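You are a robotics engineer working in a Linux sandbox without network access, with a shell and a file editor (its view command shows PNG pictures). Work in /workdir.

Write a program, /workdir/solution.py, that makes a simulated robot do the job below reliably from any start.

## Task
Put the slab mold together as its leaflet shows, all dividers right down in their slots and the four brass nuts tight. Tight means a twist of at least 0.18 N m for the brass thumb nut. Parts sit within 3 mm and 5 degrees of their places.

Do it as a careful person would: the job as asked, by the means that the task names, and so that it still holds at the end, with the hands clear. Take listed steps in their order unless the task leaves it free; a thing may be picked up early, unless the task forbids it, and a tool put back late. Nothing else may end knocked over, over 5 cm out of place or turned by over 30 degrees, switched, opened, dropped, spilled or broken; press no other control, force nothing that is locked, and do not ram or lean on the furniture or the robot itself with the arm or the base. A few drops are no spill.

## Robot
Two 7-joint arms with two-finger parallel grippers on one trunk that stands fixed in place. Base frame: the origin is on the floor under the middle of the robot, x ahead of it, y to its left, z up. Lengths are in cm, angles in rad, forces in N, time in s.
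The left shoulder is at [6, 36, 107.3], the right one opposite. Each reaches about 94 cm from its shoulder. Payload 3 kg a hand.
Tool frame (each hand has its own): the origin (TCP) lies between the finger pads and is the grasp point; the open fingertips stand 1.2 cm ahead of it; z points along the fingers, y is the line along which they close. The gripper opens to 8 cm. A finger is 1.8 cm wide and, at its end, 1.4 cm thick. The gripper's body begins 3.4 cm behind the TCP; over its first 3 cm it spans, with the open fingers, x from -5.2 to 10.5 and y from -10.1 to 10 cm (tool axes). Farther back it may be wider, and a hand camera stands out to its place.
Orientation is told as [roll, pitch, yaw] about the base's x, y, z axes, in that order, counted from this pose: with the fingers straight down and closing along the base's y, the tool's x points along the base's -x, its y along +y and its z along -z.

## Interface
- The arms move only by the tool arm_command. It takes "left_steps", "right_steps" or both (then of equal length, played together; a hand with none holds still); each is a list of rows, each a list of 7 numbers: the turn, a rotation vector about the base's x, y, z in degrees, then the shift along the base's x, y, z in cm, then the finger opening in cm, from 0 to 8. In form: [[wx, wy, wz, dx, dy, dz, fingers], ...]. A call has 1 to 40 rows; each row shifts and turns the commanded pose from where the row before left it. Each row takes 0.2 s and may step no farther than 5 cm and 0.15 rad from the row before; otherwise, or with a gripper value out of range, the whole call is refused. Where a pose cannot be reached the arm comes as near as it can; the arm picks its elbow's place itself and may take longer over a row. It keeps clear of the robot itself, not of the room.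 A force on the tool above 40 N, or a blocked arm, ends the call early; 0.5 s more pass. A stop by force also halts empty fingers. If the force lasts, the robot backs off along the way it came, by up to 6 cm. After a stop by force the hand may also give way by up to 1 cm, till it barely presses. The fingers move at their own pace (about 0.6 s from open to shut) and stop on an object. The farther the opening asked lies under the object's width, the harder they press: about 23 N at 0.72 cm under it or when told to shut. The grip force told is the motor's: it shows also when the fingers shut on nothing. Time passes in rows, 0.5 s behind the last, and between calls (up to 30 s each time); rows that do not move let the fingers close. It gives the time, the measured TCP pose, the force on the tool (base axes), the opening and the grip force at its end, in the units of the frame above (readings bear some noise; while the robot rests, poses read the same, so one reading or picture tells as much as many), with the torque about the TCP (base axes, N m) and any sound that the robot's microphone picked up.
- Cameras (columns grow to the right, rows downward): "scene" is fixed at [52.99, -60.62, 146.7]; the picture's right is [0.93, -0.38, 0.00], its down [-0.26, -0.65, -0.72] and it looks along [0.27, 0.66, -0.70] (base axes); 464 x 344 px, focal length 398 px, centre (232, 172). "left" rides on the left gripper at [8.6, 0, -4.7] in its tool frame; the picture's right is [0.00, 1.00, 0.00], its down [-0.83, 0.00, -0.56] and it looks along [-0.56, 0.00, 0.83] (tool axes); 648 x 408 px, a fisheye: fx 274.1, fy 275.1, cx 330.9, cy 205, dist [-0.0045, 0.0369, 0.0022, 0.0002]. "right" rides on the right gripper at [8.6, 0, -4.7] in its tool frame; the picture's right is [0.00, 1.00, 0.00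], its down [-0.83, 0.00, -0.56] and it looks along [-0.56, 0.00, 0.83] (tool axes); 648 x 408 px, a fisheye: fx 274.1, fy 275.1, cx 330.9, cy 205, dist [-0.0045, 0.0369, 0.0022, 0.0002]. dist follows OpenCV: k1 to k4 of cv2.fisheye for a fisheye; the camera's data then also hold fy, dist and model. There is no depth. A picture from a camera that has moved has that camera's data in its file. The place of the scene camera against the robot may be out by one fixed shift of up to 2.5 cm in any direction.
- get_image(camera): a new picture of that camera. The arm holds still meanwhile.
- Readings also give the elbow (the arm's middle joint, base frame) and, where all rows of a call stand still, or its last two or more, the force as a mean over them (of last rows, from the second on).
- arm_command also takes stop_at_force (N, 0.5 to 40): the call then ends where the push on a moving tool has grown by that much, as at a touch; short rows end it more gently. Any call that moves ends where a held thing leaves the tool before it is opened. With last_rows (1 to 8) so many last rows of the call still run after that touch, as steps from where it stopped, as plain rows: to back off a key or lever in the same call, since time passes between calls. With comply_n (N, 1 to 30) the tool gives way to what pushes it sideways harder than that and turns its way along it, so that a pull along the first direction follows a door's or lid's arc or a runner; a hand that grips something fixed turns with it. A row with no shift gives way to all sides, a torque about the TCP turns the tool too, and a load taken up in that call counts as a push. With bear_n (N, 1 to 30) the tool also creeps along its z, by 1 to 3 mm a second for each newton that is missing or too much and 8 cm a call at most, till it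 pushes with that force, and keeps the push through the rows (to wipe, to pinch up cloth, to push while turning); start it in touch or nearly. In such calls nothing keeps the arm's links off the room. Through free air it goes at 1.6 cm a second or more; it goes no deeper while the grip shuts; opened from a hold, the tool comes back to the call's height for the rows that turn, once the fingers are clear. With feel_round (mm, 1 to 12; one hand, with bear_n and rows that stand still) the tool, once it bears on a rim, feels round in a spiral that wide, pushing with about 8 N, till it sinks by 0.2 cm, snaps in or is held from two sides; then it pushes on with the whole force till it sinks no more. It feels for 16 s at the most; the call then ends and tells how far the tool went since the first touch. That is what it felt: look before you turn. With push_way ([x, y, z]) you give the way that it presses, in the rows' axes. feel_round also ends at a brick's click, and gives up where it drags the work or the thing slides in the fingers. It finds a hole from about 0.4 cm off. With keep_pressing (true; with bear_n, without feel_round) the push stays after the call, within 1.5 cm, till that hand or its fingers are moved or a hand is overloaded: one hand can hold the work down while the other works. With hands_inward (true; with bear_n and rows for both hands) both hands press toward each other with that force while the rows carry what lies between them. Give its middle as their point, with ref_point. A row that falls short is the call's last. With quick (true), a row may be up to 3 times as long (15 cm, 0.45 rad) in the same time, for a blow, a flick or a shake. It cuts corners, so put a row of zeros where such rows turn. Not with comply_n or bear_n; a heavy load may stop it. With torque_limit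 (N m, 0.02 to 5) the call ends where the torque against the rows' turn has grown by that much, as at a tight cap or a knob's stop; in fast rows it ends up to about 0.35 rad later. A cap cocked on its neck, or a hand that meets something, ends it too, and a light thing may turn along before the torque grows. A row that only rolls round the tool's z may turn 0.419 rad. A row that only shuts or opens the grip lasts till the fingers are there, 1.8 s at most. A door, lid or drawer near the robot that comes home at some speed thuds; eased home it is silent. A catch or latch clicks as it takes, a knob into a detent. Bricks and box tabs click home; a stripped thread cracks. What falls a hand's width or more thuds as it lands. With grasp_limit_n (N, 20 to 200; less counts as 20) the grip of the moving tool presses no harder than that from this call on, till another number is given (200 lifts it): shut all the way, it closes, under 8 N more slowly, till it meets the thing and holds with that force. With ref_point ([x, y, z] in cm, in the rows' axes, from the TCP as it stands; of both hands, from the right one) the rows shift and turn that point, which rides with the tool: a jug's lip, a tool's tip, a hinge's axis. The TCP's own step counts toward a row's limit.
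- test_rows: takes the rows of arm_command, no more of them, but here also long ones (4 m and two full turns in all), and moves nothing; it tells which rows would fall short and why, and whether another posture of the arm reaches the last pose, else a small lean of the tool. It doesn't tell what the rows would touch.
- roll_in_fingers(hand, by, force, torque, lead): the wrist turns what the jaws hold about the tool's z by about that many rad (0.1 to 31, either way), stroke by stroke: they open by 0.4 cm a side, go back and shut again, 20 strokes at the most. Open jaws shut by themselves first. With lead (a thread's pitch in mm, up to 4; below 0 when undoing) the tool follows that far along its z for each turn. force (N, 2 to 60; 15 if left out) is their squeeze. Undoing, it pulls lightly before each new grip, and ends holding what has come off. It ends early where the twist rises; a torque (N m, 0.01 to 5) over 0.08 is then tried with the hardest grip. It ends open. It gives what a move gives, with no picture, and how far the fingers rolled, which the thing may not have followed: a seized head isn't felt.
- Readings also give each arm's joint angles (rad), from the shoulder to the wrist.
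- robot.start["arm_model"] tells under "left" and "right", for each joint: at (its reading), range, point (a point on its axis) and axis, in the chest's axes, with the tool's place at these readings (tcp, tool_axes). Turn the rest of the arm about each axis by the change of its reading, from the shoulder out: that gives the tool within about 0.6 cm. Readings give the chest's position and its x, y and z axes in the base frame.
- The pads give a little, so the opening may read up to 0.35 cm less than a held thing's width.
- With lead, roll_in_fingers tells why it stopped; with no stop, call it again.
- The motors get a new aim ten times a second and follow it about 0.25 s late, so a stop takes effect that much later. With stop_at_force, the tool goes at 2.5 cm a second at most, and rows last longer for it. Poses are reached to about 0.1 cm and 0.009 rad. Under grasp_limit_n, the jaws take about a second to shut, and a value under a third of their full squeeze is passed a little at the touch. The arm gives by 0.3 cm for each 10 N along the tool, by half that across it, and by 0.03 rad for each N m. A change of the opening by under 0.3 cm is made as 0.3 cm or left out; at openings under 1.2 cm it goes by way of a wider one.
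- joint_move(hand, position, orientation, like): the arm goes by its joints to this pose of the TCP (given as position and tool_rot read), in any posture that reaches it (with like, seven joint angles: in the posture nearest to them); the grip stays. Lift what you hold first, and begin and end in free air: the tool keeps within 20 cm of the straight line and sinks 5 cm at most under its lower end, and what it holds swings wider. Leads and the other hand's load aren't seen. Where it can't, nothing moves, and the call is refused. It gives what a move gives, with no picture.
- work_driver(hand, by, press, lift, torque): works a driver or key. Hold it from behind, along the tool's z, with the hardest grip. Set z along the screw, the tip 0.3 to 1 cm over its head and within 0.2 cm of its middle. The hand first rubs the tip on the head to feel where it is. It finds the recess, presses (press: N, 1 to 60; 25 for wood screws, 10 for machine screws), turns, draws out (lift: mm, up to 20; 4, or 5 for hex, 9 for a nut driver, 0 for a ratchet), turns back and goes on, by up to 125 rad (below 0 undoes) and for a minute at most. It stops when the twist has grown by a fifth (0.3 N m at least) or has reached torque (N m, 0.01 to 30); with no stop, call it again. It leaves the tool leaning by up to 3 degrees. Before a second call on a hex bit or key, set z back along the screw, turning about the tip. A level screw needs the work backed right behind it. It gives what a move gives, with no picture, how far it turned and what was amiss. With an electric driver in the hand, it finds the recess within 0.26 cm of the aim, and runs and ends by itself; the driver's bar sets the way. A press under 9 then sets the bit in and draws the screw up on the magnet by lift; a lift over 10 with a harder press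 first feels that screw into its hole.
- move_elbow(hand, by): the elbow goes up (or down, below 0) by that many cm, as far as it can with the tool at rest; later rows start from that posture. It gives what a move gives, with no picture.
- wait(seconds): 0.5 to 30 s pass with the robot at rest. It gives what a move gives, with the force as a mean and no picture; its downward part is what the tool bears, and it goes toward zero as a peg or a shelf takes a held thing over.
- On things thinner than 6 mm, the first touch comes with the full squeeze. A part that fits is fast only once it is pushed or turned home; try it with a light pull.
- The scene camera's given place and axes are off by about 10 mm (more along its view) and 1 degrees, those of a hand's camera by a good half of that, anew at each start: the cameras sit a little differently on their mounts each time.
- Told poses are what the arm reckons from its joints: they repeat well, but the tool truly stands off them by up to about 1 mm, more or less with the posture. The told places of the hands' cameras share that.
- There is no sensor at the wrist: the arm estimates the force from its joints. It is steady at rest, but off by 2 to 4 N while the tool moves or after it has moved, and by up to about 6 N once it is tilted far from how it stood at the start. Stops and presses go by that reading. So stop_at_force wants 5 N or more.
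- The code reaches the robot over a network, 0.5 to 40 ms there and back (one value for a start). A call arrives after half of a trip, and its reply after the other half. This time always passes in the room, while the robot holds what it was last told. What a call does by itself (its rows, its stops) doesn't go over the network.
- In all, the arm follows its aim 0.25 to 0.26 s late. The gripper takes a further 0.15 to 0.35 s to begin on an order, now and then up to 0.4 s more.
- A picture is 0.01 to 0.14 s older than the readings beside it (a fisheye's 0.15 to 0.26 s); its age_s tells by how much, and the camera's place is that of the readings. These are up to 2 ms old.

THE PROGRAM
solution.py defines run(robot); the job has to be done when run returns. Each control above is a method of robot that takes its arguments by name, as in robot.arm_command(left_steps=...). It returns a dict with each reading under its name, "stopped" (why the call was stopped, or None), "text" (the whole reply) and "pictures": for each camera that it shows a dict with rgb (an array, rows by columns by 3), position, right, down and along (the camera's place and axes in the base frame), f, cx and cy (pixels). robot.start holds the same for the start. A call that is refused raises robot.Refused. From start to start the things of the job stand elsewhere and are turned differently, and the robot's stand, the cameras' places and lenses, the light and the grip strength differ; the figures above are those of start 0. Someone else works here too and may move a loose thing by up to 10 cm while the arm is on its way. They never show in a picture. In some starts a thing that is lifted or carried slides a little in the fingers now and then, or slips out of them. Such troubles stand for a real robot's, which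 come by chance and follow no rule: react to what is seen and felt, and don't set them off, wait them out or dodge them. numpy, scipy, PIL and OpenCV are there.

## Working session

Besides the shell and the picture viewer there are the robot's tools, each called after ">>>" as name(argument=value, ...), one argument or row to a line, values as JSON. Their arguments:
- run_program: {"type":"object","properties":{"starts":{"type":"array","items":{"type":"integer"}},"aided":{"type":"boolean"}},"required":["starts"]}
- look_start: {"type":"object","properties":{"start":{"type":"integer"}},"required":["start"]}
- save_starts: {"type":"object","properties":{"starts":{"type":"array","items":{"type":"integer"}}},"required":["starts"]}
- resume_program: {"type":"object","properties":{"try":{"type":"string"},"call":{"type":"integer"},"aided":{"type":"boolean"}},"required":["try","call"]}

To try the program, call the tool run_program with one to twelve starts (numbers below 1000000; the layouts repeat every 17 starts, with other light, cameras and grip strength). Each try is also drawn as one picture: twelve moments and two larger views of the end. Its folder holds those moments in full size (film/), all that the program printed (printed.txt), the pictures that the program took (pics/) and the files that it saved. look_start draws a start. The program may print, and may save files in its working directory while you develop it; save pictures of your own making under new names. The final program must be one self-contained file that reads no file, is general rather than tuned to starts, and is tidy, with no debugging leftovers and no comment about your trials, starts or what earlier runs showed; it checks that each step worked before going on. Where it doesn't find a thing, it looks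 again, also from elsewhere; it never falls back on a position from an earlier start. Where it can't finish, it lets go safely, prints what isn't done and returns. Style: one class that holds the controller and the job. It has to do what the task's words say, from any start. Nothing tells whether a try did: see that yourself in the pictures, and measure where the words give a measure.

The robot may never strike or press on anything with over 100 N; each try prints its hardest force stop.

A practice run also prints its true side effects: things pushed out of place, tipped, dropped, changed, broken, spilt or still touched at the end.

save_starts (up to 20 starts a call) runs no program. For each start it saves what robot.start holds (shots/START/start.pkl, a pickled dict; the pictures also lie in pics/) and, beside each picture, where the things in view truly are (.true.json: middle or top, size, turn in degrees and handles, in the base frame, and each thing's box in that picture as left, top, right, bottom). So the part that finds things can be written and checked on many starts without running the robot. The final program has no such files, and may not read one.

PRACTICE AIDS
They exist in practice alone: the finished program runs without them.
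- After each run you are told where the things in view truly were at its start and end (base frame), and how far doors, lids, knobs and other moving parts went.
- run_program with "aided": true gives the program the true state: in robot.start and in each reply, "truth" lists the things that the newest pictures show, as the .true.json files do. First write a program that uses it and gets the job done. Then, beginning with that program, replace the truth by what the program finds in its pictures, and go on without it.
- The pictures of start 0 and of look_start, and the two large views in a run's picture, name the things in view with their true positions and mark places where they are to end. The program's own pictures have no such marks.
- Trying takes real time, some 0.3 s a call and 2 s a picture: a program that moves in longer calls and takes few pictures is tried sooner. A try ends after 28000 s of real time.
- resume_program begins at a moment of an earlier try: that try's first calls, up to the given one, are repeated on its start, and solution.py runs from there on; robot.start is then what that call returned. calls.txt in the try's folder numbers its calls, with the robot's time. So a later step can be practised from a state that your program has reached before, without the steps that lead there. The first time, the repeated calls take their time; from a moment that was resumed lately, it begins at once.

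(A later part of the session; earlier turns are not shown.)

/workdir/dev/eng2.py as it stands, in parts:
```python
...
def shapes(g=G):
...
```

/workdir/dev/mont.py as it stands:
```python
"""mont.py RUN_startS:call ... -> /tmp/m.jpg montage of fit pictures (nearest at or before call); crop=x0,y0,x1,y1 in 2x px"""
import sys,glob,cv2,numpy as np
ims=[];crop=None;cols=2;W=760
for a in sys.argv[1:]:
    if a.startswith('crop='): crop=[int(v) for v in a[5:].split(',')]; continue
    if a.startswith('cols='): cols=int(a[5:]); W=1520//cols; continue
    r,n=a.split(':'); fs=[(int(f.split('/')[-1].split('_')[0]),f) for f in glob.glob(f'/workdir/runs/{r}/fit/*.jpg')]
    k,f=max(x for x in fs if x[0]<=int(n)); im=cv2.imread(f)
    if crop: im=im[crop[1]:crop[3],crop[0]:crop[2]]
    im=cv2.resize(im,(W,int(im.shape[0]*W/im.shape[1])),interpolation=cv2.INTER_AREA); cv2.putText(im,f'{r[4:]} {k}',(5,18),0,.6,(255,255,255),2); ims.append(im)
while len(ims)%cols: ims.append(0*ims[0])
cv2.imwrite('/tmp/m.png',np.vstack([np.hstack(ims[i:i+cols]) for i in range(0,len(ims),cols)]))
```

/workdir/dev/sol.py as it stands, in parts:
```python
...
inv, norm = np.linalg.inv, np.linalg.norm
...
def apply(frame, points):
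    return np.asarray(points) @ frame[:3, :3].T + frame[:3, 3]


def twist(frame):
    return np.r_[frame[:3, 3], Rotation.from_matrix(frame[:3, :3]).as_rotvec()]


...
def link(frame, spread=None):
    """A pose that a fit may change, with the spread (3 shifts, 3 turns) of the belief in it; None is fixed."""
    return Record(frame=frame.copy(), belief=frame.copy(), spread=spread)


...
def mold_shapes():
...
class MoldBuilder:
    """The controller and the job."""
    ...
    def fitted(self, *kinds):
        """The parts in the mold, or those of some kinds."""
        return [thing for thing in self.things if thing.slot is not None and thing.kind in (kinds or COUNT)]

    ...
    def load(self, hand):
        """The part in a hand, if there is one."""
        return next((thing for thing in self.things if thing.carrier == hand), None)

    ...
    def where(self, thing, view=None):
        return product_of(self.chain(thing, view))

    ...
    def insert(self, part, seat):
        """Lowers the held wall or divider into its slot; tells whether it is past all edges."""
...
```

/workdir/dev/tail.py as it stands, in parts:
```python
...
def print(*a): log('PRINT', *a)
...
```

```bash
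cd /workdir; grep -v "lined up\|measure True base" runs/023_start74/log.txt | cut -d' ' -f3- | sed 's/   */ /g; s/0\.\([0-9]\)/.\1/g' | awk '/SCAN/{printf "%s ",$0; next}{print}' | cut -c1-140
```

```text
=== STEP 6 long divider 2
approach blue right cost 1.0 open 1.5 at [74.57 -11.56 79.62]
 measure True blue[T] m.96 n180 [74.64 -11.28 74.54 -.10 -.37 164.89]
 measure True blue[T] m.86 n234 [74.66 -11.32 74.57 .04 -.08 164.91]
grip right .0 .3 3.5 z 5.74
 measure True blue[right] m.84 n278 [-.12 .10 -.07 -.09 .08 .25]
 measure True blue[right] m.76 n259 [-.09 .09 -.09 -.12 .04 .29]
SCAN blue [.02 -.03 .02 .02]  DIP -1.0 7/0 4/0 6/-1 12/3 15/7 4/-2
SCAN blue [.01 .08 .01 .13]  DIP -1.0 4/1 -2/0 -3/0 -1/1 5/5 -2/-1
SCAN blue [-.06 -.15 -.06 -.10]  DIP -1.0 0/0 9/0 15/3 18/8 0/0
SCAN blue [.03 .23 .03 .15]  DIP -1.0 2/0 1/0 6/4 14/5 4/1
SCAN blue [.02 -.23 .02 -.17]  DIP -1.0 1/1 8/4 16/6 5/-1
SCAN blue [.04 .32 .04 .33]  DIP -1.0 0/0 2/0 8/4 13/9 -8/-1
SCAN blue [.01 -.31 .01 -.30]  DIP -1.0 -6/0 -3/2 4/6 1/0
SCAN blue [.04 .01 .04 .02]  DIP -1.0 -1/0 -1/0 5/4 11/7 -9/-2
SCAN blue [.13 .01 .13 .02]  DIP -1.0 2/0 0/0 1/0 4/4 11/4 13/6 -6/-1
SCAN blue [-.08 .00 -.08 .02]  DIP -1.0 4/0 1/0 7/4 17/6 3/-3
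SCAN blue [.20 .02 .20 .03]  DIP None 3/0 1/0 -1/0 9/0 8/0 5/0 4/0 0/0 0/0
SCAN blue [-.19 -.05 -.19 -.00]  DIP .0 2/0 0/0 6/2 17/0 26/0 2/-11
SCAN blue [.34 -.01 .34 .03]  DIP None -8/0 -10/0 -9/0 0/0 -1/0 -3/2 -5/2 -9/2 -7/2
SCAN blue [-.33 .01 -.33 -.04]  DIP -1.0 1/0 0/0 3/2 9/6 -8/0
 DIP -1.0 5/0 0/0 6/2 12/6 3/0
 DIP -1.0 -3/0 -5/0 -6/0 0/0 9/2 16/5 0/0
 DIP -1.0 -1/0 -1/1 -1/1 5/5 -3/0
 DIP -1.0 -1/0 -6/0 -6/0 -8/0 -4/1 4/4 7/7 -8/-2
 DIP 1.0 15/-9 -3/0
 DIP -.0 6/0 5/0 11/-4 17/-2 23/2 5/-7
 DIP -1.0 3/-1 -1/-1 10/-1 8/-1 15/2 23/6 7/-3
 DIP .0 -1/0 -2/0 -5/0 1/3 13/0 21/0 4/-7
 DIP 1.0 -4/0 -6/0 -7/0 7/-5 -10/-9
 DIP -1.0 -7/0 -9/0 -2/1 4/5 -4/-1
 DIP -1.0 -3/0 -4/0 -4/0 1/2 9/4 15/8 -7/-1
 DIP -1.0 -4/0 -7/0 -6/2 0/6 -11/1
 DIP None -5/0 -6/0 -7/0 4/0 0/0 2/3 -1/0 -3/0 -4/0
 lowered True [.28 .06 .35 .28 -.00 .51] h -.26 F [2.3, -1.1, 6.9]
INSERT blue True 0 [.28 .06 .15 .28 -.00 .31]
grip right 1.5 1.4 .1 z 7.38
PRESS blue True .12 F [1.5, -.2, 2.4]
 measure True blue[B] m.69 n147 [.08 -2.03 2.29 -.00 -.54 -179.67]
=== STEP 7 cross divider 1
approach yellow right cost 1.7 open 1.5 at [7.41 -27.28 79.62]
 measure True yellow[T] m.93 n130 [7.43 -27.07 74.49 -.09 .54 164.34]
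 measure True yellow[T] m.78 n278 [7.42 -27.11 74.58 .16 .51 164.29]
grip right .0 .3 3.1 z 5.76
 measure True yellow[right] m.65 n222 [-.01 .10 -.00 -.02 .00 .26]
 measure True yellow[right] m.77 n201 [-.01 .10 -.01 -.05 .04 .23]
SCAN yellow [-.00 .03 -.00 -.04]  DIP None -1/0 -3/0 -4/0 -5/0 7/0 6/0 6/0 2/0 2/0
SCAN yellow [.04 .06 .04 .12]  DIP None 4/0 3/0 4/0 3/0 -1/0 2/0 12/0 5/0 6/0
SCAN yellow [-.01 -.10 -.01 -.06]  DIP None 1/0 -3/0 3/0 11/0 -1/-2 9/-2 14/1 12/2 14/2
SCAN yellow [.00 .19 .00 .18]  DIP None 2/0 -1/0 4/0 10/-1 -6/0 1/0 -1/0 -3/0 -3/0
SCAN yellow [-.02 -.19 -.02 -.20]  DIP .0 3/-2 4/-2 13/0 23/0 2/0
SCAN yellow [-.00 .29 -.00 .28]  DIP 1.0 -6/0 -7/0 -1/-2 6/-2 13/-5 -7/0
SCAN yellow [.02 -.31 .02 -.32]  DIP -1.0 0/0 2/0 10/4 20/4 28/4 -1/0
SCAN yellow [.02 -.01 .02 -.02]  DIP None 3/0 2/0 7/2 13/2 -3/0 1/0 -4/0 -3/0 8/0
SCAN yellow [.05 -.04 .05 -.05]  DIP None 1/0 0/0 -2/0 -2/0 -3/0 -4/0 7/0 3/0 0/0
SCAN yellow [-.08 -.01 -.08 -.02]  DIP None -3/0 -1/0 -4/0 7/0 6/0 6/0 4/0 -1/0 2/0
SCAN yellow [.18 -.01 .18 -.02]  DIP 1.0 1/0 0/0 1/0 7/-1 18/0 23/-3 -5/-1
SCAN yellow [-.20 -.01 -.20 -.02]  DIP None -1/0 -4/0 -6/0 -7/0 -7/0 -8/0 -8/0 -8/0 -10/0
SCAN yellow [.28 .04 .28 .04]  DIP .0 -3/0 -4/0 -1/0 7/-1 13/-3 23/-1 -10/-1
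SCAN yellow [-.30 -.03 -.30 -.03]  DIP -1.0 4/0 -1/0 1/0 11/0 15/4 21/8 2/0
 DIP -1.0 -2/0 -6/8 2/8
 DIP None -1/0 -2/0 -1/-1 -1/0 -3/0 -4/0 -6/0 -6/0 -7/-1
 lowered True [.03 .19 .29 .03 .17 .26] h -.20 F [.2, .7, 1.5]
INSERT yellow True 0 [.03 .19 .09 .03 .17 .06]
grip right 1.5 1.4 .1 z 7.28
PRESS yellow True .11 F [1.3, -1.0, 2.6]
 measure True yellow[B] m.85 n87 [-5.61 .05 2.15 .31 .29 89.93]
=== STEP 8 cross divider 2
end cross divider 2 MB 135
```

```bash
cd /workdir && cat >> dev/t_stuck.py <<'EOF'
def ck(a):
    run,k=a.split(':')
    class U(pickle.Unpickler):
        def find_class(s,mod,n): return super().find_class('sol' if mod in('solution','__main__') else mod,n)
    m=MoldBuilder.__new__(MoldBuilder); m.work_place=None; m.tried_places=[]; m.__dict__.update(U(open(f'/workdir/runs/{run}/ck{k}.pkl','rb')).load()); m.shapes=mold_shapes()
    for t in m.things: t.shape=m.shapes[t.kind]
    return m
EOF
python - <<'EOF'
import sys; sys.path.insert(0,'/workdir/dev')
from t_stuck import *
for a in ('022_start74:5','022_start74:6','023_start74:7','023_start74:8'):
    m=ck(a); print(a,'base',twist(m.where(m.base))*[1,1,1,57.3,57.3,57.3])
    for t in m.fitted('short','blue'): print('   ',t.kind,t.link.frame[:3,3],'top',apply(t.link.frame,(0,0,4)))
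print(twist(inv(m.mount['right'].belief)@m.mount['right'].frame)*[1,1,1,1000,1000,1000])
EOF
grep "measure True base" runs/022_start74/log.txt | awk '$1>370 && $1<460' | cut -c1-110; grep "measure" runs/023_start74/log.txt | head -8 | cut -c1-110; ls runs/023_start74/fit | head -12 | tr '\n' ' '
python dev/mont.py crop=520,0,820,620 cols=5 022_start74:390 022_start74:401 023_start74:440 023_start74:446 023_start74:451
```

```text
022_start74:5 base [66.48  6.96 73.94  0.03 -0.03 89.04]
    short [9.67 0.16 2.2 ] top [9.71 0.15 6.2 ]
    short [-9.68 -0.05  2.17] top [-9.7  -0.04  6.17]
022_start74:6 base [66.1   6.96 73.87  0.03 -0.03 89.05]
    short [9.59 0.09 2.24] top [9.63 0.07 6.24]
    short [-9.68 -0.17  2.19] top [-9.7  -0.17  6.19]
    blue [0.09 1.98 2.32] top [0.09 2.   6.32]
023_start74:7 base [66.17  6.89 73.92  0.02 -0.02 89.13]
    short [9.61 0.25 2.28] top [9.64 0.25 6.28]
    short [-9.62  0.04  2.16] top [-9.63  0.06  6.16]
    blue [ 0.08 -2.03  2.29] top [ 0.08 -2.    6.29]
    blue [0.08 2.14 2.25] top [0.08 2.12 6.25]
023_start74:8 base [66.2   6.95 73.9  -0.02 -0.07 89.12]
    short [9.65 0.07 2.14] top [9.71 0.06 6.14]
    short [-9.68 -0.04  2.08] top [-9.73 -0.04  6.08]
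    blue [-0.05 -1.96  2.21] top [-0.05 -1.99  6.21]
    blue [-0.07  2.15  2.23] top [-0.06  2.13  6.23]
[-0.09  0.36 -0.34 -5.55  3.35  4.65]
379 563s   measure True base[T] m0.91 n3123 [66.19 6.85 73.87 -0.03 0.07 89.05]
401 594s   measure True base[T] m0.89 n1498 [66.19 6.93 73.90 0.01 0.01 88.91]
401 594s   measure True base[T] m0.89 n3045 [66.19 6.86 73.85 -0.03 0.08 89.04]
429 632s   measure True base[T] m0.90 n2787 [66.16 6.89 73.84 -0.05 0.09 89.23]
451 663s   measure True base[T] m0.89 n1888 [66.16 6.92 73.92 0.02 -0.00 89.13]
451 663s   measure True base[T] m0.90 n2819 [66.16 6.89 73.83 -0.05 0.09 89.24]
429 632s   measure True base[T] m0.93 n2806 [66.16 6.89 73.83 -0.06 0.09 89.11]
435 641s   measure True blue[T] m0.96 n180 [74.64 -11.28 74.54 -0.10 -0.37 164.89]
440 646s   measure True blue[T] m0.86 n234 [74.66 -11.32 74.57 0.04 -0.08 164.91]
446 653s   measure True blue[right] m0.84 n278 [-0.12 0.10 -0.07 -0.09 0.08 0.25]
451 661s   measure True base[T] m0.89 n1900 [66.18 6.91 73.93 0.03 -0.00 89.04]
451 661s   measure True base[T] m0.93 n2700 [66.17 6.90 73.83 -0.06 0.09 89.08]
451 661s   measure True blue[right] m0.76 n259 [-0.09 0.09 -0.09 -0.12 0.04 0.29]
1002 1130s   measure True blue[B] m0.69 n147 [0.08 -2.03 2.29 -0.00 -0.54 -179.67]
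1002_right.jpg 1007_right.jpg 1010_right.jpg 1014_right.jpg 1019_right.jpg 1025_right.jpg 1028_right.jpg 1308_right.jpg 426_right.jpg 429_right.jpg 435_right.jpg 440_right.jpg 
```

View /tmp/m.png

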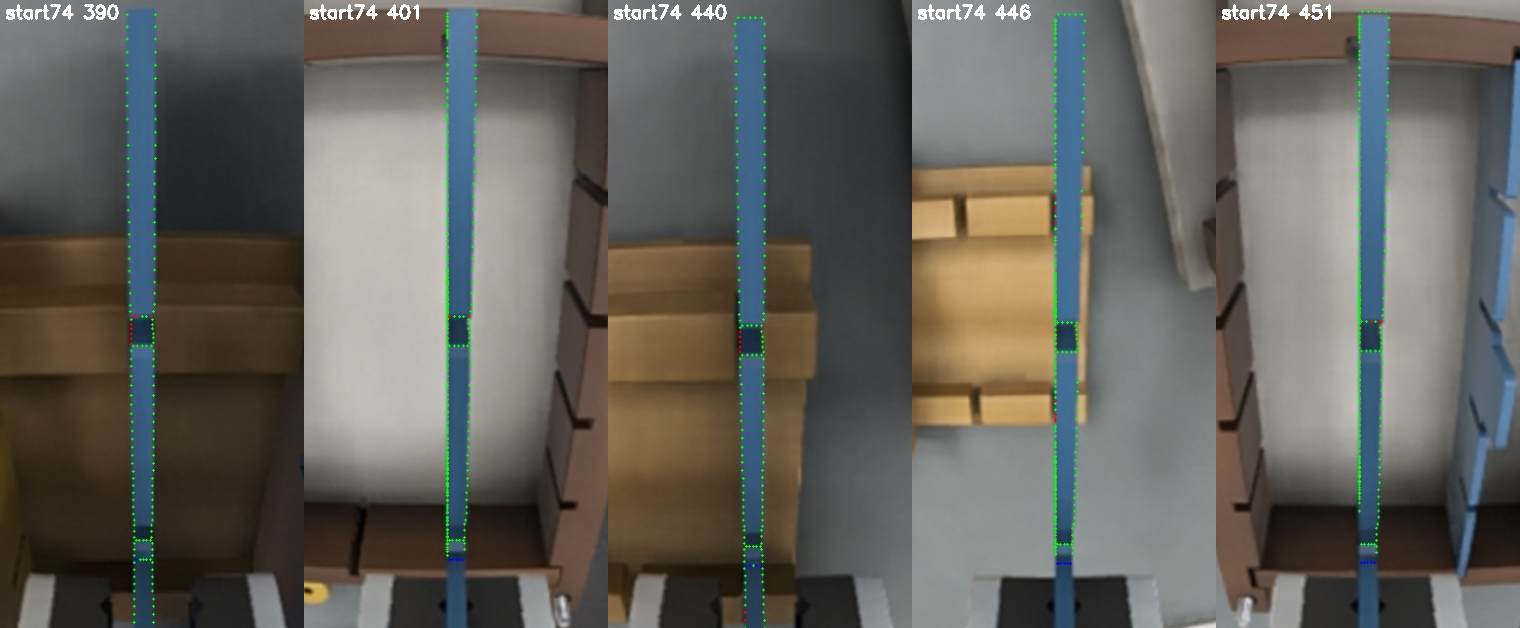

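```bash
cd /workdir && wc -l src/*.py && cat src/e_job.py
```

```text
  323 src/a_head.py
  293 src/b_see.py
  246 src/c_find.py
  321 src/d_move.py
  535 src/e_job.py
   22 src/z_run.py
 1740 total

    # ------------------------------------------------------------------ keeping track

    def views_from(self, hand, frames):
        return [self.look(hand, ARM_SPREAD) for frame in frames
                if self.spare_reach(hand, frame) > 1.4 and self.travel(hand, frame, 8.)]

    def sweep(self):
        """Pictures of the whole table from straight above, from places that change each time."""
        views, shift = [], (0, 3, -3)[self.sweeps % 3]
        self.sweeps += 1
        for hand, side in sorted(SIDE.items(), reverse=True):
            ys = [y + shift for y in (-26, -15, -4, 7, 20, 32, 44, 56) if side * (y - 6) > -3][::-side]
            places = [(63 + abs(shift), y) for y in ys] + [(80 + shift, y) for y in ys[::-1]]
            frames = [tool((x, y, self.table + 20), 0) for x, y in places]
            views += self.views_from(hand, [tool(frame[:3, 3], self.wrist_middle(hand, frame) - 2.2 * side, .5)
                                            for frame in frames])
        return views

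    def circle(self, place):
        """Pictures of one place from all round."""
        hand = 'left' if place[1] > 0 else 'right'
        middle = self.wrist_middle(hand, pose(place))
        frames = [tool((*place[:2], self.table + 17), middle + 1.2 * k) @ pose((3, 0, 0)) for k in range(-2, 3)]
        return self.views_from(hand, [self.within_reach(hand, frame) for frame in frames])

    def survey(self):
        """Finds the base, calibrates the cameras on it, then finds the parts and whatever else stands about."""
        views = self.sweep()
        places = self.base_places(views, WHITE)
        if not places:
            return False
        self.base = self.thing('base', places[0])
        x, y, _ = places[0][:3, 3]
        for hand, side in SIDE.items():
            aside = np.clip(y + 5 * side, *sorted((0, 36 * side)))
            frames = [tool((x - back, aside, self.table + 17), yaw * side, lean)
                      for back, yaw, lean in ((6, -1.57, 0), (8, 0, -.35), (12, 0, .17), (8, 1.05, 0))]
            views += self.views_from(hand, frames)
        if not self.calibrate(views):
            return False
        self.things, self.home = [self.base], self.where(self.base)
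        self.take_stock(views)
        self.scenery = self.clutter
        return True

    def take_stock(self, views):
        """Finds the missing parts, looking closer at those that don't stand upright, and maps the rest."""
        self.find_parts(views)
        self.find_parts(views)
        for kind in self.missing():
            for place in self.patches(views, kind)[:4]:
                if kind in self.missing():
                    views = views + self.circle(place)
                    self.find_stray(views, kind, place)
        self.map_table(views)

    def search(self):
        """Looks over the table anew, after something turned out not to be where it was."""
        views = self.sweep()
        self.find_mold(views)
        self.confirm(views, self.loose())
        self.take_stock(views)

    def view_slot(self, kind, slot, hand, frame):
        """Pictures from over both ends of a slot, with the tool turned as it is at a pose."""
        over, views = self.overhead(hand, frame), []
        sight, eye = over[:3, :3] @ (-.37, 0, .93), (over @ self.mount[hand].frame)[:3, 3]
        ends = self.shapes[kind].bounds * (1, 0, 0) + (0, np.clip(inv(slot)[1, 3], -5, 5), WALL)
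        for end in apply(self.where(self.base) @ slot, ends):
            shift = end + sight * (eye - end)[2] / sight[2] - eye
            self.check(self.travel(hand, self.within_reach(hand, pose(shift) @ over)), 'the way to the mold is blocked')
            views.append(self.look(hand))
        return views

    def follow_holder(self, divider, before):
        """The holder is easily nudged: takes it and its other dividers to have moved as far as one of them has."""
        old, new = (level(*frame[:2, 3], 0, heading(frame)) for frame in (before, self.where(divider)))
        for holder in self.loose('holder'):
            inside = [thing for thing in self.loose(*DIVIDERS)
                      if thing.carrier is None and self.room(holder, self.where(holder), self.where(thing)[None, :3, 3]) < .1]
            if any(thing is divider for thing in inside):
                for item in [thing.link for thing in inside + [holder] if thing is not divider]:
                    item.frame, item.belief = new @ inv(old) @ item.frame, new @ inv(old) @ item.belief

    def measure_mold(self, views):
        self.check(self.measure(views, [self.base] + self.fitted()), 'the mold is not where it was')

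    # ------------------------------------------------------------------ taking and setting down

    def follow_part(self, plan):
        """The plan's tool pose, moved and turned as far as the part has turned out to be off."""
        moved = self.where(plan.part) @ inv(plan.start)
        return level(*apply(moved, plan.frame[:3, 3]), heading(moved)) @ pose(-plan.frame[:3, 3]) @ plan.frame

    def reach_to(self, part, hand, frame):
        self.move(hand, frame, step=.5, stop_at_force=10)
        self.check(norm((self.aim[hand] - frame)[:3, 3]) < .4, f'the way to a {NAME[part.kind]} is blocked')

    def approach(self, plan):
        """Puts the open fingers round the part, looking at it on the way; False if the plan no longer suits."""
        part, hand, back = plan.part, plan.hand, pose((0, 0, -3))
        things = [part] if part.slot is None else [self.base] + self.fitted()
        over = raised(plan.frame @ back, max(0, self.table + TRAVEL - 3.5 - (plan.frame @ back)[2, 3]))
        self.failed_picks.append(plan.frame)
        self.check(self.travel(hand, over, plan.opening), f'the way to a {NAME[part.kind]} is blocked')
        view = self.look(hand)
        self.check(self.measure([view], things, reach=1), f'a {NAME[part.kind]} is not where it was')
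        self.follow_holder(part, plan.start)
        frame = self.follow_part(plan)
        cost = self.pose_cost(hand, frame, plan.opening, self.obstacles(part), plan.grasp.give)
        if self.turned_round(part, view) or np.isinf(cost):
            self.failed_picks.pop()
            return False
        self.move(hand, raised(frame @ back, max(0, (self.aim[hand] - frame @ back)[2, 3])))
        self.move(hand, frame @ back, step=.5, stop_at_force=10)
        self.reach_to(part, hand, frame)
        if part.slot is None:
            view = self.look(hand)
            self.check(self.measure([view], things, (5, 2)) or part.match > .2,
                       f'a {NAME[part.kind]} is not where it was')
            self.reach_to(part, hand, frame := self.follow_part(plan))
        if plan.grasp.flat and part.kind in DIVIDERS:
            self.move(hand, raised(frame, -.6), step=.08, stop_at_force=6)
        plan.depth = (inv(frame) @ self.tool_pose(hand))[:3, 3] * plan.grasp.flat
        return True

    def shut_on(self, part, hand, grasp):
        """Shuts the fingers at a pose in the part's frame; tells whether they are on it."""
        width = self.span(part, grasp)
        if not .55 * width < self.grip(hand, 0.) < width + .3:
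            return False
        part.carrier, part.slot, part.width, part.grasp = hand, None, width, link(inv(grasp))
        part.link = link(np.eye(4), ASTRAY if abs(grasp[2, 1]) > .5 else GRASPED)
        return True

    def take(self, part, hand, grasp):
        """Shuts the fingers on the part, lifts it and measures how it sits in them."""
        opening, part.origin = self.opening[hand], self.where(part)
        if not (self.shut_on(part, hand, grasp) and self.rise(hand)):
            self.forget(part)
            self.grip(hand, opening)
            self.check(False, f'a {NAME[part.kind]} did not come along')
        self.measure([self.look(hand)], [part])

    def pick(self, plan):
        if not self.approach(plan):
            return False
        self.take(plan.part, plan.hand, plan.grasp.pose @ pose(plan.depth))
        self.failed_picks.pop()
        if plan.handover:
            self.hand_over(plan)
        return True

    def steady(self, part, view):
        """Measures the held part again; tells whether it sits in the fingers as it did."""
        frame = part.link.frame
        return self.measure([view], [part], (8, 4, 2)) and norm((part.link.frame - frame)[:3, 3]) < .25

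    def hold_at(self, part, frame):
        """The tool pose that brings the held part to this pose."""
        return frame @ inv(self.in_hand(part))

    def let_go(self, part, frame, spread):
        """Opens the hand, leaving the part at a pose on the table or on the base."""
        hand, opening = part.carrier, self.span(part, inv(self.in_hand(part)), .9)
        on_base = lowest(frame, part.shape.bounds[None])[0] > self.table + 1
        self.rest(part, self.base if on_base else None, frame, spread)
        self.grip(hand, opening)

    def set_down(self, part, frame):
        """Brings the held part over a pose, lowers it till it rests there and opens the hand."""
        hand, goal = part.carrier, self.hold_at(part, frame)
        there = self.travel(hand, raised(goal, 5))
        self.move(hand, raised(self.aim[hand], (goal - self.aim[hand])[2, 3] - .3), step=.25, stop_at_force=14)
        self.let_go(part, frame, ON_TABLE if part.kind not in DIVIDERS and frame[2, 2] > .9 else ASTRAY)
        self.check(there, 'the way to a free place is blocked')

    def spare_place(self, part):
        """A free place on the table for the held part, the way up that it is held; else where it came from."""
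        hand, others, quarter = part.carrier, self.obstacles(), quarter_of(-self.in_hand(part)[2])
        least, best = np.inf, part.origin
        for cost, frame in self.resting_places(part, quarter):
            goal = self.hold_at(part, frame)
            cost += abs(self.attitude(hand, goal) - self.attitude(hand, self.aim[hand]))[6]
            if cost < least and (cost := cost + self.pose_cost(hand, goal, part.width + .9, others)) < least:
                least, best = cost, frame
        return best

    def regrip(self, part):
        """Stands the held part on the table between the opened fingers, where it rights itself, and takes it anew."""
        hand, grasp, place = part.carrier, inv(part.grasp.frame), self.spare_place(part)
        self.set_down(part, place)
        self.move(hand, place @ grasp, step=.25, stop_at_force=8)
        view = self.look(hand)
        self.check(self.measure([view], [part], reach=2), f'a {NAME[part.kind]} is not where it was put')
        self.check(not self.turned_round(part, view), f'a {NAME[part.kind]} stands the other way round')
        along = (inv(place) @ self.where(part))[0, 3]
        self.move(hand, place @ pose((along, 0, 0)) @ grasp, step=.25, stop_at_force=8)
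        self.take(part, hand, grasp)

    def hand_over(self, plan):
        """Holds out a part that was picked up flat, and takes it by its top with the other hand."""
        part, giver, taker, grasp = plan.part, plan.hand, plan.handover.hand, plan.handover.pose
        self.check(self.travel(giver, self.hold_at(part, plan.handover.meeting)), 'the hands do not meet')
        self.check(self.measure([self.look(giver)], [part], reach=1), f'a {NAME[part.kind]} has shifted in the fingers')
        self.parked.discard(taker)
        ready = self.where(part) @ grasp @ pose((0, 0, -5))
        way = pose((0, 18 * SIDE[taker], 4)) @ ready, ready
        self.check(all(self.move(taker, stop, 4.) for stop in way), 'the hands do not meet')
        self.measure([self.look(taker)], [part])
        self.check(self.move(taker, self.where(part) @ grasp, step=.5, stop_at_force=10), 'the hands do not meet')
        self.check(self.shut_on(part, taker, grasp), f'a {NAME[part.kind]} was not handed over')
        part.origin = plan.goal
        self.grip(giver, WALL + 1.5)
        self.move(giver, self.aim[giver] @ pose((0, 0, -5)), step=1)
        self.move(giver, pose((0, 18 * SIDE[giver], 0)) @ self.aim[giver])
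        self.park(giver)
        self.measure([self.look(taker)], [part])

    def drag(self, plan):
        """Presses the shut fingers on a part, draws it over the table and looks where it has come to lie."""
        part, hand = plan.part, plan.hand
        self.failed_picks.append(plan.frame)
        self.check(self.travel(hand, self.overhead(hand, plan.frame), 0.), f'the way to a {NAME[part.kind]} is blocked')
        self.check(self.measure([self.look(hand)], [part]), f'a {NAME[part.kind]} is not where it was')
        self.move(hand, raised(plan.frame, -1), step=.25, stop_at_force=6)
        self.move(hand, pose(plan.way) @ self.aim[hand], step=.25, bear_n=7, push_way=[0, 0, -1])
        self.aim[hand] = self.tool_pose(hand)
        self.forget(part)
        self.search()

    def shift(self, parts, avoid=()):
        """Moves the handiest of these parts to a better place: turned up, else carried as it lies, else dragged."""
        quarters = [(part, quarter_of(self.where(part)[2])) for part in parts]
        tipping = cheapest(self.plan_tip(part) for part, quarter in quarters if part.kind == 'nut' and quarter)
        plan = (tipping or cheapest(self.plan_handover(part, self.resting_places(part, 0, avoid)[:60])
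                                    for part, quarter in quarters if part.kind in WALLS and quarter % 2)
                or cheapest(self.plan_shift(part, avoid) for part in parts))
        if not plan:
            plan = cheapest(map(self.plan_drag, parts))
            self.check(plan, f'a {NAME[parts[0].kind]} is out of reach')
            self.drag(plan)
        elif self.pick(plan):
            self.tried_places.append(plan.goal)
            self.set_down(plan.part, plan.goal)
            if tipping:
                self.forget(plan.part)
                self.search()

    # ------------------------------------------------------------------ fitting parts into the mold

    def slots(self, kind):
        """Where parts of a kind belong, in the base's frame, the ones nearer to the robot first."""
        frames = {'long': [level(0, s * STUD_Y, PLATE, (1 - s) * np.pi / 2) for s in (1, -1)],
                  'short': [level(s * SHORT_X, 0, PLATE, -s * np.pi / 2) for s in (1, -1)],
                  'blue': [level(0, s * BLUE_Y, PLATE) for s in (1, -1)],
                  'yellow': [level(x, 0, PLATE, np.pi / 2) for x in YELLOW_X],
                  'nut': [level(a * STUD_X, b * STUD_Y, PLATE + WALL) for a in (1, -1) for b in (1, -1)]}[kind]
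        return sorted(frames, key=lambda frame: round((self.home @ frame)[0, 3]))

    def seat(self, part, slot):
        """The part's pose in its slot, shifted to where the grooves that take its ends have come to stand."""
        if part.kind in TAKER:
            ends = []
            for end in apply(slot, part.shape.bounds * (1, 0, 0)):
                wall = min(self.fitted(TAKER[part.kind]), key=lambda wall: norm(wall.slot[:3, 3] - end))
                ends.append(apply(wall.link.frame @ inv(wall.slot), end + (0, 0, WALL))[:2])
            slot = level(*np.mean(ends, 0), PLATE, np.arctan2(*(ends[1] - ends[0])[::-1]))
        return self.where(self.base) @ slot

    def miss(self, part, frame):
        """How far the two ends of a part's foot are off this pose, in its axes."""
        ends = part.shape.bounds * (.92, 0, 0)
        return apply(inv(frame) @ self.where(part), ends) - ends

    def line_up(self, part, frame):
        """Brings the held part to a pose, correcting the aim till the arm's reading is as near as it gets."""
        hand, goal = part.carrier, self.hold_at(part, frame)
        self.move(hand, goal, step=.6, stop_at_force=10)
        for attempt in range(14):
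            self.reading = self.robot.wait(seconds=.5)
            miss = abs(self.miss(part, frame)).max(0)
            if (miss[:2].max() < .025 + .003 * attempt and miss[2] < .15) or miss.max() > .8:
                break
            self.move(hand, self.aim[hand] @ pose(*.7 * twist(inv(self.tool_pose(hand)) @ goal).reshape(2, 3)))
        return miss.max() < .8

    def lower(self, part, frame):
        """Lowers the held part straight down to the height of a pose, or till it meets something."""
        goal = raised(self.aim[part.carrier], (frame - self.where(part))[2, 3])
        return self.move(part.carrier, goal, step=.2, stop_at_force=8)

    def wiggle(self, part, seat, size):
        """Works the held part to and fro while it sinks a little, so that it finds its way past an edge."""
        hand, start, phases = part.carrier, self.aim[part.carrier], np.linspace(0, 2 * np.pi, 121)[1:]
        ways = np.c_[.7 * size * np.sin(3 * phases), size * np.sin(9 * phases), -.08 * phases]
        self.follow(hand, [pose(seat[:3, :3] @ way) @ start for way in ways], stop_at_force=16)
        self.move(hand, raised(start, (self.aim[hand] - start)[2, 3]))

    def dip(self, part):
        """Sinks the held part past the rim of its grooves, so gently that it can't turn in the fingers.

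        The arm yields where the part is caught: gives None if it isn't, -1 or 1 for one end, and 0 for both ends.
        """
        hand, start, top = part.carrier, self.where(part), self.aim[part.carrier]
        for depth in np.arange(.3, 1.15, .1):
            self.move(hand, raised(top, -depth))
            lag, pitch = twist(inv(raised(start, -depth)) @ self.where(part))[[2, 4]]
            if lag > .2 or abs(pitch) > .0045:
                self.move(hand, top)
                return -np.sign(pitch) * (abs(pitch) > .003)
        return None

    def enter_grooves(self, part, seat):
        """Tries the held part on its grooves, shifting it aside and away from a caught end till it goes in."""
        along = 0
        for across in (0, .1, -.1, 0, .17, -.17, .05, -.05, .24, -.24, .12, -.12, 0, .2, -.2):
            if not self.line_up(part, raised(seat @ pose((along, across, 0)), WALL + .5)):
                break
            if (caught := self.dip(part)) is None:
                return True
            along -= .06 * caught
        return False

    def insert(self, part, seat):
        """Lowers the held wall or divider into its slot; tells whether it is past all edges."""
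        if not (self.enter_grooves(part, seat) if part.kind in TAKER
                else self.line_up(part, raised(seat, STUD_TOP - PLATE + .5))):
            return False
        for size in (.18, .27, .36, 0):
            self.lower(part, raised(seat, -.2))
            if self.miss(part, seat)[:, 2].mean() < (.9 if size else 1.5):
                return True
            if size:
                self.wiggle(part, seat, size)
        return False

    def press_home(self, hand, part, seat):
        """Presses the middle of a part's top with one fingertip; tells whether it is right down."""
        top, grasp = part.shape.bounds[1, 2], inv(seat) @ self.aim[hand]
        tip = tool((0, 0, top), np.pi * (grasp[0, 0] > 0), np.arcsin(grasp[2, 0]))
        tip = tip @ pose((0, self.opening[hand] / 2 + .6, 0))
        tip = seat @ raised(tip, top - lowest(tip, gripper_boxes(self.opening[hand])).min())
        self.move(hand, raised(self.aim[hand], 3.5), step=.5)
        self.move(hand, raised(tip, (self.aim[hand] - tip)[2, 3]))
        for force in (10, 22):
            self.move(hand, raised(tip, -1.2), step=.15, stop_at_force=force)
            self.reading = self.robot.wait(seconds=.5)
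            height = (self.tool_pose(hand) - tip)[2, 3]
            if not .25 < height < 1:
                break
        return abs(height) < .25

    def start_nut(self, part, seat):
        """Lowers the held nut onto its stud, feeling round if it meets the tip; tells whether it is on the thread."""
        hand, tip = part.carrier, STUD_TOP - PLATE - WALL
        if not self.line_up(part, raised(seat, tip + .5)):
            return False
        self.lower(part, seat)
        if self.miss(part, seat)[0, 2] > tip - .35:
            self.move(hand, raised(self.aim[hand], .2))
            self.reading = self.robot.arm_command(**{hand + '_steps': [[0] * 7] * 3}, bear_n=8, feel_round=4)
            self.aim[hand] = self.tool_pose(hand)
        return self.holds(part) and .2 < self.miss(part, seat)[0, 2] < tip - .35

    def tighten(self, hand, slot):
        """Runs a started nut down its stud; tells whether it has twice met the torque that makes it tight."""
        stops = 0
        for call in range(12):
            self.reading = self.robot.roll_in_fingers(hand=hand, by=4 * np.pi if call else np.pi, force=23, lead=1,
                                                      torque=TIGHT if call < 8 else .85 * TIGHT)
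            self.aim[hand], self.opening[hand] = self.tool_pose(hand), self.reading[hand + '_grip_width']
            stops += call > 0 and 'torque' in (self.reading['stopped'] or '')
            if stops == 2:
                return True
            self.measure([self.look(hand)], [self.base] + self.fitted(), (8, 4, 2))
            axis = apply(self.where(self.base) @ slot, (0, 0, .55 + FINGERTIP))
            self.move(hand, tool(axis, heading(self.aim[hand] @ DOWN)), step=.3, stop_at_force=10)
        return False

    def put_in(self, part, slot, views):
        """Starts the held part in its slot, as measured in these pictures, gripping it anew after each failure."""
        hand = part.carrier
        for attempt in range(4):
            if attempt or not part.matches:
                self.regrip(part)
            goal = self.hold_at(part, self.where(self.base) @ slot)
            views = self.view_slot(part.kind, slot, hand, goal) if attempt else views
            self.check(self.travel(hand, self.overhead(hand, goal)), 'the way to the mold is blocked')
            view = self.look(hand)
            self.measure_mold([view])
            self.measure_mold(views)
            start = self.start_nut if part.kind == 'nut' else self.insert
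            if self.steady(part, view) and start(part, self.seat(part, slot)):
                return
        self.check(False, f'a {NAME[part.kind]} does not go in')

    def finish(self, hand, part, slot):
        """Tightens or presses home a part that is started in its slot, and checks how it sits."""
        if part.kind == 'nut':
            self.rest(part, self.base, self.where(self.base) @ slot, IN_MOLD)
            done = self.tighten(hand, slot)
        else:
            self.let_go(part, self.where(self.base) @ slot, IN_MOLD)
            done = self.press_home(hand, part, self.seat(part, slot))
        self.rise(hand)
        self.measure([self.look(hand)], [part, self.base] + self.fitted(), (8, 4, 2))
        if part.kind == 'nut':
            self.park(hand)
        self.check(done and part.match > .2, f'a {NAME[part.kind]} is not home')
        part.slot = slot

    def fill(self, kind, slot):
        """One attempt to fill a slot; tells whether it is filled. What lies in the slot's way goes first."""
        if self.work_place is not None and not self.slide_base(self.work_place, 2.5):
            return False
        base, turns = self.where(self.base), {'blue': 2, 'yellow': 2, 'nut': 8}.get(kind, 1)
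        goals = [(0, base @ slot @ pose(turn=(0, 0, 2 * np.pi * k / turns))) for k in range(turns)]
        empty = self.thing(kind, base @ slot)
        parts = [part for part in self.loose(*COUNT)
                 if self.room(empty, base @ slot, apply(self.where(part), part.shape.skin)) < .3] or self.loose(kind)
        self.check(parts, f'a {NAME[kind]} is not to be found')
        limit = .1 if kind == 'nut' else 3 if kind in WALLS else np.inf
        plan = cheapest(self.plan(part, [g for g in self.grasps(part) if g.ready and g.cost < limit], goals)
                        or self.plan_handover(part, goals) for part in parts if part.kind == kind)
        if not plan:
            self.shift(parts)
            return False
        part, slot = plan.part, inv(base) @ plan.goal
        hand, grasp = (plan.handover.hand, plan.handover.pose) if plan.handover else (plan.hand, plan.grasp.pose)
        if kind == 'nut' and norm((self.where(part) - plan.goal)[:3, 3]) < 1:
            if not self.approach(plan):
                return False
        else:
            views = self.view_slot(kind, slot, hand, plan.goal @ grasp)
            self.measure_mold(views)
            if not self.pick(plan):
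                return False
            self.put_in(part, slot, views)
        self.finish(hand, part, slot)
        return True

    # ------------------------------------------------------------------ moving the base

    def lane(self, goal):
        start = self.where(self.base)
        return [pose(share * (goal - start)[:3, 3]) @ start for share in np.linspace(0, 1, 6)[1:]]

    def blocking(self, goal):
        lane = self.lane(goal)
        return [thing for thing in self.loose() if not thing.carrier and self.in_way(thing, self.where(thing), lane)]

    def working_place(self):
        """A pose of the base, drawn toward the robot, at which the hand nearer to the nuts reaches all studs."""
        nuts = [self.where(nut)[1, 3] for nut in self.loose('nut')]
        hand, places = 'left' if sum(nuts) >= 0 else 'right', []
        for x, y in product(np.arange(0, 15.1, .5), range(-8, 9, 2)):
            frame = pose((-x, y, 0)) @ self.where(self.base)
            spare = min(self.spare_reach(hand, tool((frame @ slot)[:3, 3], 0)) for slot in self.slots('nut'))
            overhang = max(0, -1.5 - self.margin(self.base, frame))
            cost = .1 * x + .5 * abs(y) + 8 * max(0, 1.8 - spare) + 20 * overhang
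            if cost < min((place[0] for place in places), default=np.inf):
                blocking = sum({'short': 1, 'nut': 2, 'long': 4}.get(thing.kind, 30) for thing in self.blocking(frame))
                places.append((cost + blocking, frame))
        return min(places, key=itemgetter(0))[1]

    def slide_base(self, goal, within):
        """One attempt to clear the way or to slide the mold by its nearer long wall; tells whether it is there."""
        if abs(self.miss(self.base, goal)[:, :2]).max() < within:
            return True
        if parts := [thing for thing in self.blocking(goal) if thing.kind != 'holder']:
            self.shift(parts, self.lane(goal))
            return False
        wall = min(self.fitted('long'), key=lambda wall: self.where(wall)[0, 3])
        grasps = [grasp for grasp in self.grasps(wall) if not grasp.turn[2] and abs(grasp.turn[0]) < .1]
        plan = self.plan(wall, grasps, [(0, goal @ wall.link.frame)])
        self.check(plan, 'the mold is out of reach')
        if self.approach(plan):
            self.failed_picks.pop()
            self.grip(plan.hand, 0.)
            carried = inv(self.tool_pose(plan.hand)) @ self.where(self.base)
            for _ in range(4):
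                self.move(plan.hand, goal @ inv(self.where(self.base)) @ self.aim[plan.hand], step=.6)
                slid = self.tool_pose(plan.hand) @ carried
                self.rest(self.base, None, level(*slid[:2, 3], self.table, heading(slid)), BASE_SPREAD)
            self.move(plan.hand, self.tool_pose(plan.hand))
            self.grip(plan.hand, plan.opening)
            self.rise(plan.hand)
            self.check(self.measure([self.look(plan.hand)], [self.base] + self.fitted(), reach=1),
                       'the mold did not follow the hand')
        return False

    def draw_base(self):
        """One attempt to draw the base to where the arms reach all of it; tells whether it is there."""
        self.work_place = self.working_place()
        return self.slide_base(self.work_place, .6)

    # ------------------------------------------------------------------ the job

    def free_hands(self):
        """Sets down what the hands still hold; a part that got lost is forgotten."""
        for hand in SIDE:
            part = self.load(hand)
            with suppress(InterruptedError):
                if part and self.holds(part):
                    self.set_down(part, self.spare_place(part))
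            if part and part.carrier == hand:
                self.forget(part)
                self.grip(hand, max(1.4, part.width + .9))

    def persist(self, attempt):
        """Repeats an attempt till it tells that its step is done, looking anew after each mishap."""
        mishaps = []
        for _ in range(30):
            try:
                if attempt():
                    return
            except InterruptedError as mishap:
                mishaps.append(str(mishap))
                print('Trying again:', mishap)
                self.free_hands()
                if len(mishaps) == 10:
                    break
                self.search()
        raise RuntimeError(mishaps[-1] if mishaps else 'it does not succeed')

    def steps(self):
        """The steps of the job in the leaflet's order, each as a name and an attempt."""
        for kind in COUNT:
            for number, slot in enumerate(self.slots(kind), 1):
                yield f'{NAME[kind]} {number}', partial(self.fill, kind, slot)
                if (kind, number) == ('long', 1):
                    yield 'drawing the base near', self.draw_base
        yield 'putting the mold back', partial(self.slide_base, self.home, .25)
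```

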